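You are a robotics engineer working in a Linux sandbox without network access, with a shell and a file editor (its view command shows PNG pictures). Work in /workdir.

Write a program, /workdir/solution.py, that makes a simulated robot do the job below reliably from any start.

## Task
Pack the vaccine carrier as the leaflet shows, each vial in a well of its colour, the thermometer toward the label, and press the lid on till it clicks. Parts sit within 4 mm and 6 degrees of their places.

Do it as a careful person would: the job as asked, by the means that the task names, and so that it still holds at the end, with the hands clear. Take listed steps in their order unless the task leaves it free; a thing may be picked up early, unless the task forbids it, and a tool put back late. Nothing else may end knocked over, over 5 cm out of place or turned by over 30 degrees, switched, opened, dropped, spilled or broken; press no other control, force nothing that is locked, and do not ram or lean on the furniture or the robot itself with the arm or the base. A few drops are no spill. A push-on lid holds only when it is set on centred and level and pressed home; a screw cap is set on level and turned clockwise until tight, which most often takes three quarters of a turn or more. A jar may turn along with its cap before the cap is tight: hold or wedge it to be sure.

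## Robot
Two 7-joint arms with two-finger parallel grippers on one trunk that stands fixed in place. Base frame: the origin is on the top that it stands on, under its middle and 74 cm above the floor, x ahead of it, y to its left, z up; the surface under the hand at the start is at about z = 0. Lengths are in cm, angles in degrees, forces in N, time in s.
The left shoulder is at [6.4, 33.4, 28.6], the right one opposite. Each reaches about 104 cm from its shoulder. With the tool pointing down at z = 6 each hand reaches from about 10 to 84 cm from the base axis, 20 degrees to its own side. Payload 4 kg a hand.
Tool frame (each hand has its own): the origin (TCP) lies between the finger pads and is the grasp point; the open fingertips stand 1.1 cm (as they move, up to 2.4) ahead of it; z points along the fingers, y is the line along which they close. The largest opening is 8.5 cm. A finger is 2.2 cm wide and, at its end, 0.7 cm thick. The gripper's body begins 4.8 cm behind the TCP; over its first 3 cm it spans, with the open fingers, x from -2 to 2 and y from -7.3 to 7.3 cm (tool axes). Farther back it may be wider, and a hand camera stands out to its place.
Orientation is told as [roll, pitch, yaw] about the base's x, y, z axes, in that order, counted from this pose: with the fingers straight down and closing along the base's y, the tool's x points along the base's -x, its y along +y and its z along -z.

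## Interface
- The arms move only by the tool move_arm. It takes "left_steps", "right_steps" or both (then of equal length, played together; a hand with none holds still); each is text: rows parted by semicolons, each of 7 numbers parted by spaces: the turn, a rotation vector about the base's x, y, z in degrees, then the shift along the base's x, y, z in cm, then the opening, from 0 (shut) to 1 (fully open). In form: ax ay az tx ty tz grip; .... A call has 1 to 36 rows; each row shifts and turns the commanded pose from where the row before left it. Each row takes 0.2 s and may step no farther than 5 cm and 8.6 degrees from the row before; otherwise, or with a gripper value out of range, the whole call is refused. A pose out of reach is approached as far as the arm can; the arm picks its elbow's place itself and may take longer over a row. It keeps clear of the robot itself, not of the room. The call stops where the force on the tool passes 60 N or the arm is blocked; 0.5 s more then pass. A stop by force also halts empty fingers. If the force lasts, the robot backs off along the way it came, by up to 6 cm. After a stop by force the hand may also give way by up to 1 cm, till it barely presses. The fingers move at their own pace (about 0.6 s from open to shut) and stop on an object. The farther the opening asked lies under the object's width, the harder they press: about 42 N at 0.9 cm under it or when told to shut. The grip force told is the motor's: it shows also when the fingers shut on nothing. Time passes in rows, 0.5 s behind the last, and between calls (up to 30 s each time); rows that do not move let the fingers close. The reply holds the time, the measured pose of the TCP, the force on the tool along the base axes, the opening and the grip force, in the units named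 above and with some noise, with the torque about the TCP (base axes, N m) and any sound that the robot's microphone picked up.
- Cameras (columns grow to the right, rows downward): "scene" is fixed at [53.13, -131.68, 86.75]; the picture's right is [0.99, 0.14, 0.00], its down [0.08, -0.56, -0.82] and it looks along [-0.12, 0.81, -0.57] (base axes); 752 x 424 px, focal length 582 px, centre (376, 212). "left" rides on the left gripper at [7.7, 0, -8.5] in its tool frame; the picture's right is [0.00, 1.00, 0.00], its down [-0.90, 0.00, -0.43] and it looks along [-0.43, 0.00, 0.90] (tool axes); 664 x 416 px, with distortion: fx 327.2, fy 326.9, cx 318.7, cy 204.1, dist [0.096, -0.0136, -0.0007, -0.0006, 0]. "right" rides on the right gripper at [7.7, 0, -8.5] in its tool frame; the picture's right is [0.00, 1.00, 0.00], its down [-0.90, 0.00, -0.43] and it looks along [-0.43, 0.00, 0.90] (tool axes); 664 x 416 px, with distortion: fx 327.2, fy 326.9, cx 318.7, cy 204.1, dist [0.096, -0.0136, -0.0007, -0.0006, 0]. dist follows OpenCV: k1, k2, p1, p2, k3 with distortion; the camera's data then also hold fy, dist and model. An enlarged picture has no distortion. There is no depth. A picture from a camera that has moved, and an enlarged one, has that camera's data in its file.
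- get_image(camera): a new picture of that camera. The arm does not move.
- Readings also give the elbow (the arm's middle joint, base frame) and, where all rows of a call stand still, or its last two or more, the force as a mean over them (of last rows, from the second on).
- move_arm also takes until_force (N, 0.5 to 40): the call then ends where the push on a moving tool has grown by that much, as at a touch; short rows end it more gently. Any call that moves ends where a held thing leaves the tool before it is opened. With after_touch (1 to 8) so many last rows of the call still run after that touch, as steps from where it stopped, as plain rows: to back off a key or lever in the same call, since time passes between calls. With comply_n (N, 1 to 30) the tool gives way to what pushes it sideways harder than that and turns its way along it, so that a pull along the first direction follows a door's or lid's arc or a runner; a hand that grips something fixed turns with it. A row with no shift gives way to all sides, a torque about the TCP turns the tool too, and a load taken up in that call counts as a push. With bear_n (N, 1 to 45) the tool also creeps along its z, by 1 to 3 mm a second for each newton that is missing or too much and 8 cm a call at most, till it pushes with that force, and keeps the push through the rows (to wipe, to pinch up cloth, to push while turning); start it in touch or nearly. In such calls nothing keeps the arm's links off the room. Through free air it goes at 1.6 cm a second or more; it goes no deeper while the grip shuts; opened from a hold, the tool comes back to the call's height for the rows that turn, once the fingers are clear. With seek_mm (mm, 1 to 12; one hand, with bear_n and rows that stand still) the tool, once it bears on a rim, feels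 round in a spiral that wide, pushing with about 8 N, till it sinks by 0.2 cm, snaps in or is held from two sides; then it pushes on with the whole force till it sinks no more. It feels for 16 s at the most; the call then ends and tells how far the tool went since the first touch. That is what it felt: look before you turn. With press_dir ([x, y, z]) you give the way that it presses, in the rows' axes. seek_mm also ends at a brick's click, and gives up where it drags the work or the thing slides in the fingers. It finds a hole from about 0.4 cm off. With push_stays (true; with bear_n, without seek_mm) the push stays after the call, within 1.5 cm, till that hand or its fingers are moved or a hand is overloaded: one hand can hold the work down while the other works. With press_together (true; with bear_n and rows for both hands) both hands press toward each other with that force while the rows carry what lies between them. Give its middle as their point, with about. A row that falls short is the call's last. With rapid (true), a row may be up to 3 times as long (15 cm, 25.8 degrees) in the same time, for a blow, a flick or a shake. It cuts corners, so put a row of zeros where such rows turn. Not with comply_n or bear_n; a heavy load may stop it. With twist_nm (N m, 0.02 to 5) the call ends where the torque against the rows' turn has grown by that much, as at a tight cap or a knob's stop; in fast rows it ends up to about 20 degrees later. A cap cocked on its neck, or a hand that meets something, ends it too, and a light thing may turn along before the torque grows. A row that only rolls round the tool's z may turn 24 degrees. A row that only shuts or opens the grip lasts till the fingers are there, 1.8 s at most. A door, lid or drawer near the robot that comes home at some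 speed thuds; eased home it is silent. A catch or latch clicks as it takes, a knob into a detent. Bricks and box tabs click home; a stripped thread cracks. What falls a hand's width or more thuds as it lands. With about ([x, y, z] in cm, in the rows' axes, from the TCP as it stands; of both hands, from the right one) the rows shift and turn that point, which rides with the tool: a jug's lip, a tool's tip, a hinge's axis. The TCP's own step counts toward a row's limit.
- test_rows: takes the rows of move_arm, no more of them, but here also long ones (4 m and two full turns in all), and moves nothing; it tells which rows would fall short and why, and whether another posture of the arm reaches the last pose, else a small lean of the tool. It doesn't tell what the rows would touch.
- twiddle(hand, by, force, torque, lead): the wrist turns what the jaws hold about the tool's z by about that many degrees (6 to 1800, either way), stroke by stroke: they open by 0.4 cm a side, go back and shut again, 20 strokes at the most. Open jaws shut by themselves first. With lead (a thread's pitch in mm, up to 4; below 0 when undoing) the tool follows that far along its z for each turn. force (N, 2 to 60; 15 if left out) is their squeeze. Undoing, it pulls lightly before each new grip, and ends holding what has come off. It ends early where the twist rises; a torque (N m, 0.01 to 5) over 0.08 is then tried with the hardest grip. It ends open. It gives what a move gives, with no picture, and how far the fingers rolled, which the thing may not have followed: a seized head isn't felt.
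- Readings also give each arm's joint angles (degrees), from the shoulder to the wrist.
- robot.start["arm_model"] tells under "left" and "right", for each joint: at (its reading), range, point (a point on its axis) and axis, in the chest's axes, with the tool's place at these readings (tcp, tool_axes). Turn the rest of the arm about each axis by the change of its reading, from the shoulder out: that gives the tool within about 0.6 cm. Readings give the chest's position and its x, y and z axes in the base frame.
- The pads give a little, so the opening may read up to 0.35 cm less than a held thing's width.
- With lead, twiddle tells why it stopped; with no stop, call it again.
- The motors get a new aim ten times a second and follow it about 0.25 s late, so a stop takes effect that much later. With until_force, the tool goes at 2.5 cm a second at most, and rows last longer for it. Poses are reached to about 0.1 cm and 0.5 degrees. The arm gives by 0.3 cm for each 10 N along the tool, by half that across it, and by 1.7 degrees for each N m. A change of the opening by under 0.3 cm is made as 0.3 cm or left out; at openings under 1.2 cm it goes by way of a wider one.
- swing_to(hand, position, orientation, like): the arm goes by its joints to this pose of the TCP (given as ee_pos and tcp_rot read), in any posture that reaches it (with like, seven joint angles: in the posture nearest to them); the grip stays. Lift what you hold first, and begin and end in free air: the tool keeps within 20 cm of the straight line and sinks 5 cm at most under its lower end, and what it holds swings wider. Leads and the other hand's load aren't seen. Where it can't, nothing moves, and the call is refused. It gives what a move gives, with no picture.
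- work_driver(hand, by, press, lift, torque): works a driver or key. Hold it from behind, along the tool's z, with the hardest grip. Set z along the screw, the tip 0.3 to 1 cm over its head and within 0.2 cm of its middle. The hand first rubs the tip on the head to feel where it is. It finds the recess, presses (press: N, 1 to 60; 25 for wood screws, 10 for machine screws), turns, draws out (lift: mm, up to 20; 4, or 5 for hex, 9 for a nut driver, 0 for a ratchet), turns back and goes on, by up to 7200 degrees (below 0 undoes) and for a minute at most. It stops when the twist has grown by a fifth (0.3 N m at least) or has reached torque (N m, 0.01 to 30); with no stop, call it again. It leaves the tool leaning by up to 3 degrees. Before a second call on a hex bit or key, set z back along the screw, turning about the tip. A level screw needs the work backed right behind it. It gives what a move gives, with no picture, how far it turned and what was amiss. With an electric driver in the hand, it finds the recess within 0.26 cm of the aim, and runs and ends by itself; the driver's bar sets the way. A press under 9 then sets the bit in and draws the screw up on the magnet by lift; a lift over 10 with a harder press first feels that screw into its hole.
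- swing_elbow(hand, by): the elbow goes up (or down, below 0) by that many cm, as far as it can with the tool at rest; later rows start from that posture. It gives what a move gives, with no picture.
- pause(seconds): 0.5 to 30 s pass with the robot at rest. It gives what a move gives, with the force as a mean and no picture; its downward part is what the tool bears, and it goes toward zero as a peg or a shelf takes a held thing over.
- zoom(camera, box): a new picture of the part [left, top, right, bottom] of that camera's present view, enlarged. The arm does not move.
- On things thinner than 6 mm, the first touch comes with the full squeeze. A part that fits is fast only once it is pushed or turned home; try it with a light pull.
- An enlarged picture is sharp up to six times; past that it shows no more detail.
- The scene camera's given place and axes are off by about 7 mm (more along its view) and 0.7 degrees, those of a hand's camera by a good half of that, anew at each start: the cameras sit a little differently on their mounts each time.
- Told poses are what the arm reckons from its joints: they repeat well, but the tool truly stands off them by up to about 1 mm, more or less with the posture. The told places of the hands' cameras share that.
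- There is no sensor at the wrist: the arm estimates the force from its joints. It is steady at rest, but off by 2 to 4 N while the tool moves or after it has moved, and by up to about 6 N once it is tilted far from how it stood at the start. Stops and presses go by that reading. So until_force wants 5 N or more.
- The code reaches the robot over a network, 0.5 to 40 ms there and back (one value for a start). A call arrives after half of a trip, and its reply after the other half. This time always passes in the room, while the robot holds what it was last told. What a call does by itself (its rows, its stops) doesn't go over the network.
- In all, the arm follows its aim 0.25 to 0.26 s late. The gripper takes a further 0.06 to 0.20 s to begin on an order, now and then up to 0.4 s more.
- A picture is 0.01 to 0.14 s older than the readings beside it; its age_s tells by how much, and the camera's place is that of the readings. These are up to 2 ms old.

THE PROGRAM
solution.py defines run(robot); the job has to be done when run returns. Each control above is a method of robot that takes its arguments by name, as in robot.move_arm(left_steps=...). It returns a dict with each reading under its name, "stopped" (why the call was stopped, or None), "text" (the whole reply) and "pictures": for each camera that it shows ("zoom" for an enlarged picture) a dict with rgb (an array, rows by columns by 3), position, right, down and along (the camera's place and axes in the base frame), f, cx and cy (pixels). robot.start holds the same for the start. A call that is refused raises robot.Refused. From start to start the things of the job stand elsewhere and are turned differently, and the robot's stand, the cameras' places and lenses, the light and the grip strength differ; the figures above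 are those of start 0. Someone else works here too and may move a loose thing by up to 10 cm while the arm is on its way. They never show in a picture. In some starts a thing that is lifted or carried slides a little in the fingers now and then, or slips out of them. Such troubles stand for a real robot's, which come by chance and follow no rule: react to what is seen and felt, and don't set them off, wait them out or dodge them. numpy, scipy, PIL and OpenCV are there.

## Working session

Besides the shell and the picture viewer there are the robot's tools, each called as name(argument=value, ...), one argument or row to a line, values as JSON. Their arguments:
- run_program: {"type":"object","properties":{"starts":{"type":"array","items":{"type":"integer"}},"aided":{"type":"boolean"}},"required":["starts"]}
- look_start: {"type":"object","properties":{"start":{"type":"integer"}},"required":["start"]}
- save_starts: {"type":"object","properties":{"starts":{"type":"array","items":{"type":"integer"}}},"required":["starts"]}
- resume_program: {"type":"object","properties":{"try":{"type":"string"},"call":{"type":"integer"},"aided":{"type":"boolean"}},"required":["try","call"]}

Start 0 reads:
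clock: 0.0
left_ee_pos: [45.95, -2.69, 38.14]
left_tcp_rot: [-0.1, -0.1, 0.0]
left_contact_force: [0.0, 0.0, 0.0]
left_wrist_torque: [0.0, 0.0, 0.0]
left_grip_width: 8.53
left_grasp_force: 0.0
left_joint angles: [42.0, 32.3, 0.8, 48.7, -0.4, 99.0, 138.6]
left_elbow: [23.1, 18.39, 64.22]
right_ee_pos: [43.87, -38.63, 27.99]
right_tcp_rot: [0.0, 0.0, -0.1]
right_contact_force: [0.0, 0.0, 0.0]
right_wrist_torque: [0.0, 0.0, 0.0]
right_grip_width: 8.53
right_grasp_force: 0.1
right_joint angles: [47.5, 26.9, 82.3, 99.7, -27.3, 77.9, -140.0]
right_elbow: [19.98, -19.31, 65.81]
chest position: [0.01, 0.01, 28.55]
chest axes: [[1.0, -0.0002, 0.0], [0.0002, 1.0, 0.0], [0.0, 0.0, 1.0]]
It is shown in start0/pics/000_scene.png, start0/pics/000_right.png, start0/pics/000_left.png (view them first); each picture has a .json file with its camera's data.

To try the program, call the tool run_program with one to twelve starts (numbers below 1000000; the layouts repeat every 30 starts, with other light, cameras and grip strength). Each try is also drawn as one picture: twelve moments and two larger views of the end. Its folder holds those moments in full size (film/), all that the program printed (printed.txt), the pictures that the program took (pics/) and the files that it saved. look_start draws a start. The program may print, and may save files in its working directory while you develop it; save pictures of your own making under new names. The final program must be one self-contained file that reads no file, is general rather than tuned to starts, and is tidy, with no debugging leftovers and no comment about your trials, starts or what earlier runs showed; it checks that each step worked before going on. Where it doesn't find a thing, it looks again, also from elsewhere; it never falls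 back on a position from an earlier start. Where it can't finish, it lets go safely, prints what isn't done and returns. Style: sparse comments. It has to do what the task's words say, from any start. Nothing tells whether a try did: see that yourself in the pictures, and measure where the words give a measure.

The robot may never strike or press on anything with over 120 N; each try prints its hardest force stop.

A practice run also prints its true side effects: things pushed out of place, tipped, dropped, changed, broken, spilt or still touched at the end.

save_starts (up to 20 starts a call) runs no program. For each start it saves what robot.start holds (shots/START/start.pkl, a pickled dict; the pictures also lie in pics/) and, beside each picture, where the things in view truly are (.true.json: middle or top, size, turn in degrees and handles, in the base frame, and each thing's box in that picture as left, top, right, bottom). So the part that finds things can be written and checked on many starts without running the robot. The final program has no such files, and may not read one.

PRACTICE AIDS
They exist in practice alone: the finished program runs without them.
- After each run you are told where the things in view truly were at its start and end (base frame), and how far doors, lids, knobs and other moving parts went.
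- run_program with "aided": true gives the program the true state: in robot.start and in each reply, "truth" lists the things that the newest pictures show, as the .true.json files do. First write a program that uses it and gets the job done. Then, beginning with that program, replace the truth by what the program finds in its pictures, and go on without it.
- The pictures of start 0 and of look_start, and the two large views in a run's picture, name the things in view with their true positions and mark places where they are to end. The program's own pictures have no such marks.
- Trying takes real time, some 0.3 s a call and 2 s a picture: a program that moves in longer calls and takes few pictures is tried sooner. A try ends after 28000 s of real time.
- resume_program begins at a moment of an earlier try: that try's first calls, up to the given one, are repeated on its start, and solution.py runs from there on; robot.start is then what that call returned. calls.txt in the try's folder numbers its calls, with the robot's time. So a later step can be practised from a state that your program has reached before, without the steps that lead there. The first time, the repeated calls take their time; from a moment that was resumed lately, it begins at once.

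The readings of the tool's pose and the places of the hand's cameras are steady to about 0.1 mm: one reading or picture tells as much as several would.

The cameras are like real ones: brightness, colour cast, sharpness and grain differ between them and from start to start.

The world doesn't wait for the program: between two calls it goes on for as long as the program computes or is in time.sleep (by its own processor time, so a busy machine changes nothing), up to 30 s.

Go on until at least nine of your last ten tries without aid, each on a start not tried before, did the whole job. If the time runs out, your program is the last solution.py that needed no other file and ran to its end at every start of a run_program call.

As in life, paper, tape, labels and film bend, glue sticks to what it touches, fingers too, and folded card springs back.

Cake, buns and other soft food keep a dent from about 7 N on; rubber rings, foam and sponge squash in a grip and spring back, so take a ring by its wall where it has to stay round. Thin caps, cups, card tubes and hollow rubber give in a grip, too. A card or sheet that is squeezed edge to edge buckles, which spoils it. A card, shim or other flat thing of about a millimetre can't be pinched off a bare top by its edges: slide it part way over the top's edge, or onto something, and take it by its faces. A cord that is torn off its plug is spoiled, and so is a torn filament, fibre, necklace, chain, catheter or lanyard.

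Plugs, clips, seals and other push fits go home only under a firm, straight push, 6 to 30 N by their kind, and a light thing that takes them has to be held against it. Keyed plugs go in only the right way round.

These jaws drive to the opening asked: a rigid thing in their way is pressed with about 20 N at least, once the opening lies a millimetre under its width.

```bash
cd /workdir; ls -laR . | head -50; cat start0/pics/*.json; nproc; free -g; python3 -c "import cv2, numpy, scipy, sys; print(cv2.__version__, numpy.__version__, scipy.__version__, sys.version)"
```

```text
.:
total 16
drwxr-xr-x  4 agent agent 4096 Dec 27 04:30 .
drwxr-xr-x 22 root  root  4096 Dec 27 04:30 ..
drwxr-xr-x  2 agent agent 4096 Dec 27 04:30 pics
drwxr-xr-x  3 agent agent 4096 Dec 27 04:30 start0

./pics:
total 8
drwxr-xr-x 2 agent agent 4096 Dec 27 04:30 .
drwxr-xr-x 4 agent agent 4096 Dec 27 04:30 ..

./start0:
total 12
drwxr-xr-x 3 agent agent 4096 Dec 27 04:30 .
drwxr-xr-x 4 agent agent 4096 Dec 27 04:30 ..
drwxr-xr-x 2 agent agent 4096 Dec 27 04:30 pics

./start0/pics:
total 1308
drwxr-xr-x 2 agent agent   4096 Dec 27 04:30 .
drwxr-xr-x 3 agent agent   4096 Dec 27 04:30 ..
-rw-r--r-- 1 agent agent    272 Jan  1  1970 000_left.json
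-rw-r--r-- 1 agent agent 446970 Jan  1  1970 000_left.png
-rw-r--r-- 1 agent agent    273 Jan  1  1970 000_right.json
-rw-r--r-- 1 agent agent 433282 Jan  1  1970 000_right.png
-rw-r--r-- 1 agent agent    196 Jan  1  1970 000_scene.json
-rw-r--r-- 1 agent agent 433431 Jan  1  1970 000_scene.png
{"position": [38.17, -2.66, 46.56], "right": [0.0002, 1.0, -0.0008], "down": [0.9018, 0.0001, 0.4322], "along": [0.4322, -0.0009, -0.9018], "f": 327.2, "cx": 318.7, "cy": 204.1, "fy": 326.9, "dist": [0.096, -0.0136, -0.0007, -0.0006, 0], "model": "radial", "age_s": 0.022}{"position": [36.12, -38.71, 36.46], "right": [0.0013, 1.0, 0.0002], "down": [0.9024, -0.0014, 0.4308], "along": [0.4308, -0.0004, -0.9024], "f": 327.2, "cx": 318.7, "cy": 204.1, "fy": 326.9, "dist": [0.096, -0.0136, -0.0007, -0.0006, 0], "model": "radial", "age_s": 0.029}{"position": [53.13, -131.68, 86.75], "right": [0.9901, 0.1404, 0.0], "down": [0.0799, -0.5634, -0.8223], "along": [-0.1155, 0.8141, -0.5691], "f": 582.5, "cx": 376.0, "cy": 212.0, "age_s": 0.037}2
               total        used        free      shared  buff/cache   available
Mem:               3           0           3           0           0           3
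Swap:              0           0           0
4.12.0 2.3.5 1.16.1 3.13.15 (main, Aug  5 2026, 12:25:43) [GCC 15.3.0]
```

View /workdir/start0/pics/000_scene.png

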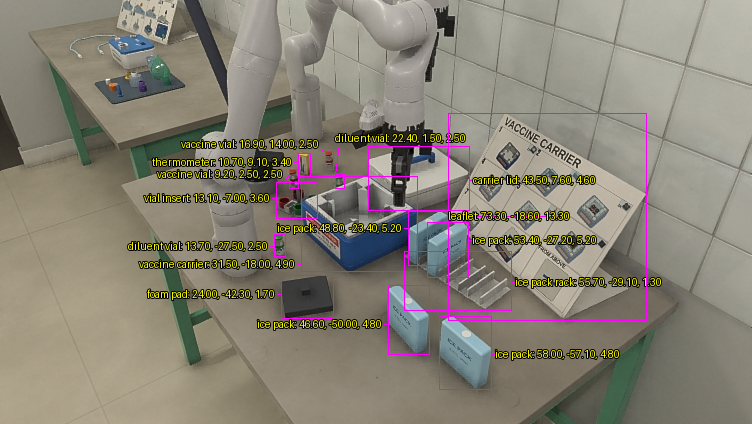

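View /workdir/start0/pics/000_right.png

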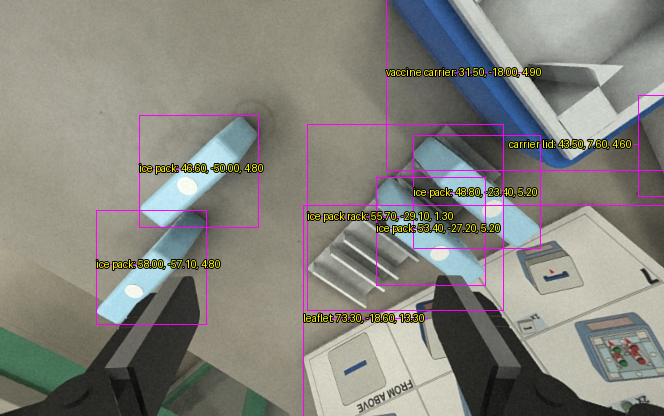

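View /workdir/start0/pics/000_left.png

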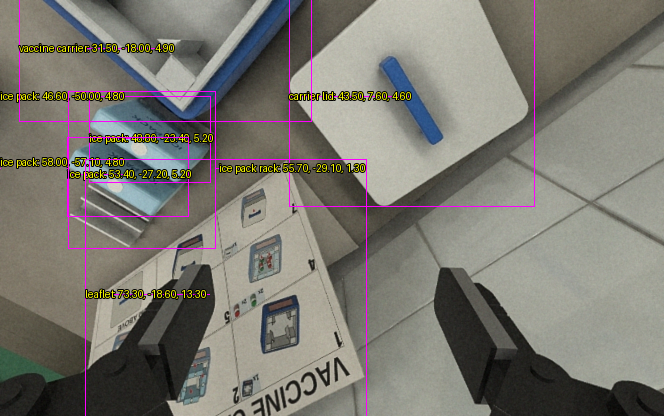

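save_starts(
  starts=[0,1,2,3,4,5,6,7,8,9,10,11,12,13,14,15,16,17,18,19],
)

```text
shots/0: start.pkl, pics/000_scene.true.json, pics/000_right.true.json, pics/000_left.true.json
shots/1: start.pkl, pics/000_scene.true.json, pics/000_right.true.json, pics/000_left.true.json
shots/2: start.pkl, pics/000_scene.true.json, pics/000_right.true.json, pics/000_left.true.json
shots/3: start.pkl, pics/000_scene.true.json, pics/000_right.true.json, pics/000_left.true.json
shots/4: start.pkl, pics/000_scene.true.json, pics/000_right.true.json, pics/000_left.true.json
shots/5: start.pkl, pics/000_scene.true.json, pics/000_right.true.json, pics/000_left.true.json
shots/6: start.pkl, pics/000_scene.true.json, pics/000_right.true.json, pics/000_left.true.json
shots/7: start.pkl, pics/000_scene.true.json, pics/000_right.true.json, pics/000_left.true.json
shots/8: start.pkl, pics/000_scene.true.json, pics/000_right.true.json, pics/000_left.true.json
shots/9: start.pkl, pics/000_scene.true.json, pics/000_right.true.json, pics/000_left.true.json
shots/10: start.pkl, pics/000_scene.true.json, pics/000_right.true.json, pics/000_left.true.json
shots/11: start.pkl, pics/000_scene.true.json, pics/000_right.true.json, pics/000_left.true.json
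shots/12: start.pkl, pics/000_scene.true.json, pics/000_right.true.json, pics/000_left.true.json
shots/13: start.pkl, pics/000_scene.true.json, pics/000_right.true.json, pics/000_left.true.json
shots/14: start.pkl, pics/000_scene.true.json, pics/000_right.true.json, pics/000_left.true.json
shots/15: start.pkl, pics/000_scene.true.json, pics/000_right.true.json, pics/000_left.true.json
shots/16: start.pkl, pics/000_scene.true.json, pics/000_right.true.json, pics/000_left.true.json
shots/17: start.pkl, pics/000_scene.true.json, pics/000_right.true.json, pics/000_left.true.json
shots/18: start.pkl, pics/000_scene.true.json, pics/000_right.true.json, pics/000_left.true.json
shots/19: start.pkl, pics/000_scene.true.json, pics/000_right.true.json, pics/000_left.true.json
```

look_start(
  start=1,
)

```text
clock: 0.0
left_ee_pos: [45.96, 0.98, 38.13]
left_tcp_rot: [0.0, 0.0, -0.1]
left_contact_force: [0.0, 0.0, 0.0]
left_wrist_torque: [0.0, 0.0, 0.0]
left_grip_width: 8.5
left_grasp_force: 0.1
left_joint angles: [34.9, 28.6, -7.3, 55.2, 3.5, 96.4, 139.1]
left_elbow: [22.79, 21.9, 65.61]
right_ee_pos: [38.79, -49.24, 31.64]
right_tcp_rot: [0.0, 0.0, 0.0]
right_contact_force: [0.0, 0.0, 0.0]
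right_wrist_torque: [0.0, 0.0, 0.0]
right_grip_width: 8.5
right_grasp_force: 0.0
right_joint angles: [4.4, 8.9, 36.5, 96.6, -5.4, 76.3, -146.9]
right_elbow: [12.89, -33.11, 70.08]
chest position: [-0.01, 0.01, 28.58]
chest axes: [[1.0, -0.0002, 0.0], [0.0002, 1.0, 0.0], [0.0, 0.0, 1.0]]
pictures: runs/002_start1/pics/000_scene.png, runs/002_start1/pics/000_right.png, runs/002_start1/pics/000_left.png
```

```bash
cd /workdir; ls shots/0 shots/0/pics; cat shots/0/pics/000_scene.true.json; echo; python3 -c "
import pickle
d=pickle.load(open('shots/0/start.pkl','rb'))
for k,v in d.items():
    if k=='pictures':
        for c,p in v.items(): print(c,{a:(b if a!='rgb' else b.shape) for a,b in p.items()})
    else: print(k,repr(v))
"
```

```text
shots/0:
pics
start.pkl

shots/0/pics:
000_left.json
000_left.png
000_left.true.json
000_right.json
000_right.png
000_right.true.json
000_scene.json
000_scene.png
000_scene.true.json
{"time_s": 0.0, "things": [{"name": "ice pack", "centre": [48.8, -23.4, 5.2], "size": [10.5, 2.8, 9.5], "yaw": 51.0, "tilt": 0, "foot_top_z": [0.4, 9.9], "box": [408, 211, 448, 265]}, {"name": "ice pack", "centre": [53.4, -27.2, 5.2], "size": [10.5, 2.8, 9.5], "yaw": 51.0, "tilt": 0, "foot_top_z": [0.4, 9.9], "box": [427, 222, 468, 277]}, {"name": "ice pack", "centre": [58.0, -57.1, 4.8], "size": [10.5, 2.8, 9.5], "yaw": -44.0, "tilt": 0, "foot_top_z": [0.0, 9.5], "box": [439, 316, 491, 389]}, {"name": "ice pack", "centre": [46.6, -50.0, 4.8], "size": [10.5, 2.8, 9.5], "yaw": -49.0, "tilt": 0, "foot_top_z": [0.0, 9.5], "box": [388, 285, 429, 354]}, {"name": "vial insert", "centre": [13.1, -7.0, 3.6], "size": [10.0, 10.0, 7.2], "yaw": -28.0, "tilt": 0, "foot_top_z": [0.0, 7.2], "box": [276, 182, 317, 218]}, {"name": "vaccine vial", "centre": [9.2, 2.5, 2.5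], "size": [2.4, 2.4, 5.0], "yaw": 22.0, "tilt": 0, "foot_top_z": [0.0, 5.0], "box": [289, 169, 298, 188]}, {"name": "vaccine vial", "centre": [16.9, 14.0, 2.5], "size": [2.4, 2.4, 5.0], "yaw": 66.0, "tilt": 0, "foot_top_z": [0.0, 5.0], "box": [325, 151, 333, 169]}, {"name": "diluent vial", "centre": [13.7, -27.5, 2.5], "size": [2.4, 2.4, 5.0], "yaw": -5.0, "tilt": 0, "foot_top_z": [0.0, 5.0], "box": [274, 234, 285, 256]}, {"name": "diluent vial", "centre": [22.4, 1.5, 2.5], "size": [2.4, 2.4, 5.0], "yaw": 18.0, "tilt": 0, "foot_top_z": [0.0, 5.0], "box": [335, 174, 344, 188]}, {"name": "thermometer", "centre": [10.7, 9.1, 3.4], "size": [2.7, 1.2, 6.8], "yaw": -14.0, "tilt": 0, "foot_top_z": [0.0, 6.8], "box": [298, 153, 310, 176]}, {"name": "foam pad", "centre": [24.0, -42.3, 1.7], "size": [10.2, 10.2, 3.4], "yaw": -159.0, "tilt": 0, "foot_top_z": [0.0, 3.4], "box": [281, 275, 333, 318]}, {"name": "carrier lid", "centre": [43.5, 7.6, 4.6], "size": [21.0, 21.0, 9.2], "yaw": -142.0, "tilt": 0, "foot_top_z": [0.0, 9.2], "box": [368, 146, 469, 210]}, {"name": "ice pack rack", "centre": [55.7, -29.1, 1.3], "size": [24.4, 9.0, 2.6], "yaw": -39.0, "tilt": 0, "foot_top_z": [0.0, 2.6], "box": [404, 251, 511, 310]}, {"name": "vaccine carrier", "centre": [31.5, -18.0, 4.9], "size": [21.0, 21.0, 9.7], "yaw": -45.0, "tilt": 0, "foot_top_z": [0.0, 9.7], "box": [301, 176, 417, 271]}, {"name": "leaflet", "centre": [73.3, -18.6, 13.3], "size": [42.0, 19.3, 26.5], "yaw": -53.0, "tilt": 0, "foot_top_z": [0.0, 26.5], "box": [448, 113, 646, 320]}]}
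stopped None
text 'clock: 0.0\nleft_ee_pos: [45.95, -2.69, 38.14]\nleft_tcp_rot: [-0.1, -0.1, 0.0]\nleft_contact_force: [0.0, 0.0, 0.0]\nleft_wrist_torque: [0.0, 0.0, 0.0]\nleft_grip_width: 8.53\nleft_grasp_force: 0.0\nleft_joint angles: [42.0, 32.3, 0.8, 48.7, -0.4, 99.0, 138.6]\nleft_elbow: [23.1, 18.39, 64.22]\nright_ee_pos: [43.87, -38.63, 27.99]\nright_tcp_rot: [0.0, 0.0, -0.1]\nright_contact_force: [0.0, 0.0, 0.0]\nright_wrist_torque: [0.0, 0.0, 0.0]\nright_grip_width: 8.53\nright_grasp_force: 0.1\nright_joint angles: [47.5, 26.9, 82.3, 99.7, -27.3, 77.9, -140.0]\nright_elbow: [19.98, -19.31, 65.81]\nchest position: [0.01, 0.01, 28.55]\nchest axes: [[1.0, -0.0002, 0.0], [0.0002, 1.0, 0.0], [0.0, 0.0, 1.0]]'
clock 0.0
left_ee_pos [45.95, -2.69, 38.14]
left_tcp_rot [-0.1, -0.1, 0.0]
left_contact_force [0.0, 0.0, 0.0]
left_wrist_torque [0.0, 0.0, 0.0]
left_grip_width 8.53
left_grasp_force 0.0
left_joint angles [42.0, 32.3, 0.8, 48.7, -0.4, 99.0, 138.6]
left_elbow [23.1, 18.39, 64.22]
right_ee_pos [43.87, -38.63, 27.99]
right_tcp_rot [0.0, 0.0, -0.1]
right_contact_force [0.0, 0.0, 0.0]
right_wrist_torque [0.0, 0.0, 0.0]
right_grip_width 8.53
right_grasp_force 0.1
right_joint angles [47.5, 26.9, 82.3, 99.7, -27.3, 77.9, -140.0]
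right_elbow [19.98, -19.31, 65.81]
chest position [0.01, 0.01, 28.55]
chest axes [[1.0, -0.0002, 0.0], [0.0002, 1.0, 0.0], [0.0, 0.0, 1.0]]
scene {'position': array([  53.13, -131.68,   86.75]), 'right': array([0.9901, 0.1404, 0.    ]), 'down': array([ 0.0799, -0.5634, -0.8223]), 'along': array([-0.1155,  0.8141, -0.5691]), 'f': 582.5, 'cx': 376.0, 'cy': 212.0, 'age_s': 0.037, 'rgb': (424, 752, 3)}
right {'position': array([ 36.12, -38.71,  36.46]), 'right': array([1.3e-03, 1.0e+00, 2.0e-04]), 'down': array([ 0.9024, -0.0014,  0.4308]), 'along': array([ 4.308e-01, -4.000e-04, -9.024e-01]), 'f': 327.2, 'cx': 318.7, 'cy': 204.1, 'fy': 326.9, 'dist': array([ 0.096 , -0.0136, -0.0007, -0.0006,  0.    ]), 'model': 'radial', 'age_s': 0.029, 'rgb': (416, 664, 3)}
left {'position': array([38.17, -2.66, 46.56]), 'right': array([ 2.e-04,  1.e+00, -8.e-04]), 'down': array([9.018e-01, 1.000e-04, 4.322e-01]), 'along': array([ 4.322e-01, -9.000e-04, -9.018e-01]), 'f': 327.2, 'cx': 318.7, 'cy': 204.1, 'fy': 326.9, 'dist': array([ 0.096 , -0.0136, -0.0007, -0.0006,  0.    ]), 'model': 'radial', 'age_s': 0.022, 'rgb': (416, 664, 3)}
arm_model {'left': {'at': [41.97, 32.25, 0.77, 48.68, -0.4, 98.96, 138.64], 'range': [[-175.0, 175.0], [-126.0, 126.0], [-175.0, 175.0], [2.0, 145.0], [-175.0, 175.0], [-117.0, 117.0], [-175.0, 175.0]], 'point': [[6.0, 33.0, -12.83], [6.36, 33.4, 0.0], [15.13, 26.37, 17.8], [23.06, 18.38, 35.58], [38.08, 4.29, 38.86], [45.92, -2.64, 40.53], [45.93, -2.67, 23.79]], 'axis': [[0.0, 0.0, -1.0], [0.6687, 0.7435, 0.0], [0.3968, -0.3569, 0.8457], [0.6603, 0.751, 0.0071], [0.7409, -0.6529, 0.1576], [0.6611, 0.7503, 0.0002], [0.0016, -0.0011, -1.0]], 'slides': [False, False, False, False, False, False, False], 'tcp': [45.95, -2.68, 9.58], 'tool_axes': [[-1.0, 0.0005,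 -0.0016], [0.0005, 1.0, -0.0011], [0.0016, -0.0011, -1.0]]}, 'right': {'at': [47.45, 26.89, 82.32, 99.7, -27.28, 77.9, -139.96], 'range': [[-175.0, 175.0], [-126.0, 126.0], [-175.0, 175.0], [2.0, 145.0], [-175.0, 175.0], [-117.0, 117.0], [-175.0, 175.0]], 'point': [[6.0, -33.0, -12.83], [6.4, -33.36, 0.0], [13.3, -26.79, 18.77], [20.05, -19.3, 37.25], [35.95, -31.97, 32.59], [43.88, -38.63, 30.36], [43.89, -38.61, 13.62]], 'axis': [[0.0, 0.0, 1.0], [-0.7367, 0.6762, 0.0], [-0.3058, -0.3332, -0.8919], [0.4993, 0.7415, -0.4482], [-0.7475, 0.6302, 0.2098], [0.6445, 0.7646, -0.0001], [0.0002, 0.0, 1.0]], 'slides': [False, False, False, False, False, False, False], 'tcp': [43.89, -38.61, -0.59], 'tool_axes': [[-1.0, 0.0016, 0.0002], [0.0016, 1.0, 0.0], [-0.0002, 0.0, -1.0]]}}
```

View /workdir/runs/002_start1/pics/000_scene.png

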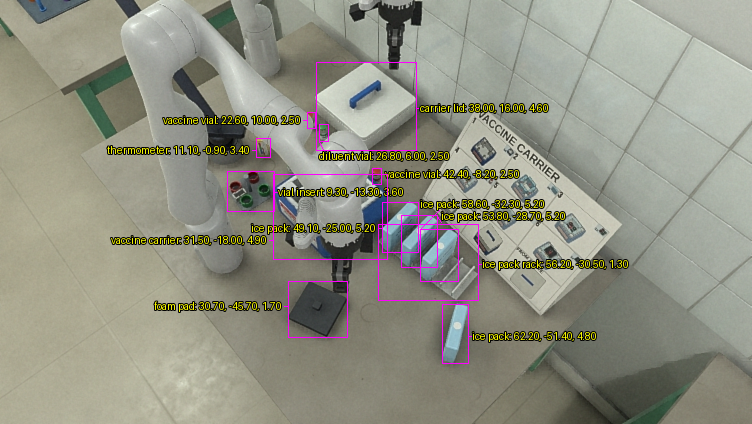

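save_starts(
  starts=[20,21,22,23,24,25,26,27,28,29,30,31,32,33,34,35,36,37,38,39],
)

```text
shots/20: start.pkl, pics/000_scene.true.json, pics/000_right.true.json, pics/000_left.true.json
shots/21: start.pkl, pics/000_scene.true.json, pics/000_right.true.json, pics/000_left.true.json
shots/22: start.pkl, pics/000_scene.true.json, pics/000_right.true.json, pics/000_left.true.json
shots/23: start.pkl, pics/000_scene.true.json, pics/000_right.true.json, pics/000_left.true.json
shots/24: start.pkl, pics/000_scene.true.json, pics/000_right.true.json, pics/000_left.true.json
shots/25: start.pkl, pics/000_scene.true.json, pics/000_right.true.json, pics/000_left.true.json
shots/26: start.pkl, pics/000_scene.true.json, pics/000_right.true.json, pics/000_left.true.json
shots/27: start.pkl, pics/000_scene.true.json, pics/000_right.true.json, pics/000_left.true.json
shots/28: start.pkl, pics/000_scene.true.json, pics/000_right.true.json, pics/000_left.true.json
shots/29: start.pkl, pics/000_scene.true.json, pics/000_right.true.json, pics/000_left.true.json
shots/30: start.pkl, pics/000_scene.true.json, pics/000_right.true.json, pics/000_left.true.json
shots/31: start.pkl, pics/000_scene.true.json, pics/000_right.true.json, pics/000_left.true.json
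shots/32: start.pkl, pics/000_scene.true.json, pics/000_right.true.json, pics/000_left.true.json
shots/33: start.pkl, pics/000_scene.true.json, pics/000_right.true.json, pics/000_left.true.json
shots/34: start.pkl, pics/000_scene.true.json, pics/000_right.true.json, pics/000_left.true.json
shots/35: start.pkl, pics/000_scene.true.json, pics/000_right.true.json, pics/000_left.true.json
shots/36: start.pkl, pics/000_scene.true.json, pics/000_right.true.json, pics/000_left.true.json
shots/37: start.pkl, pics/000_scene.true.json, pics/000_right.true.json, pics/000_left.true.json
shots/38: start.pkl, pics/000_scene.true.json, pics/000_right.true.json, pics/000_left.true.json
shots/39: start.pkl, pics/000_scene.true.json, pics/000_right.true.json, pics/000_left.true.json
```

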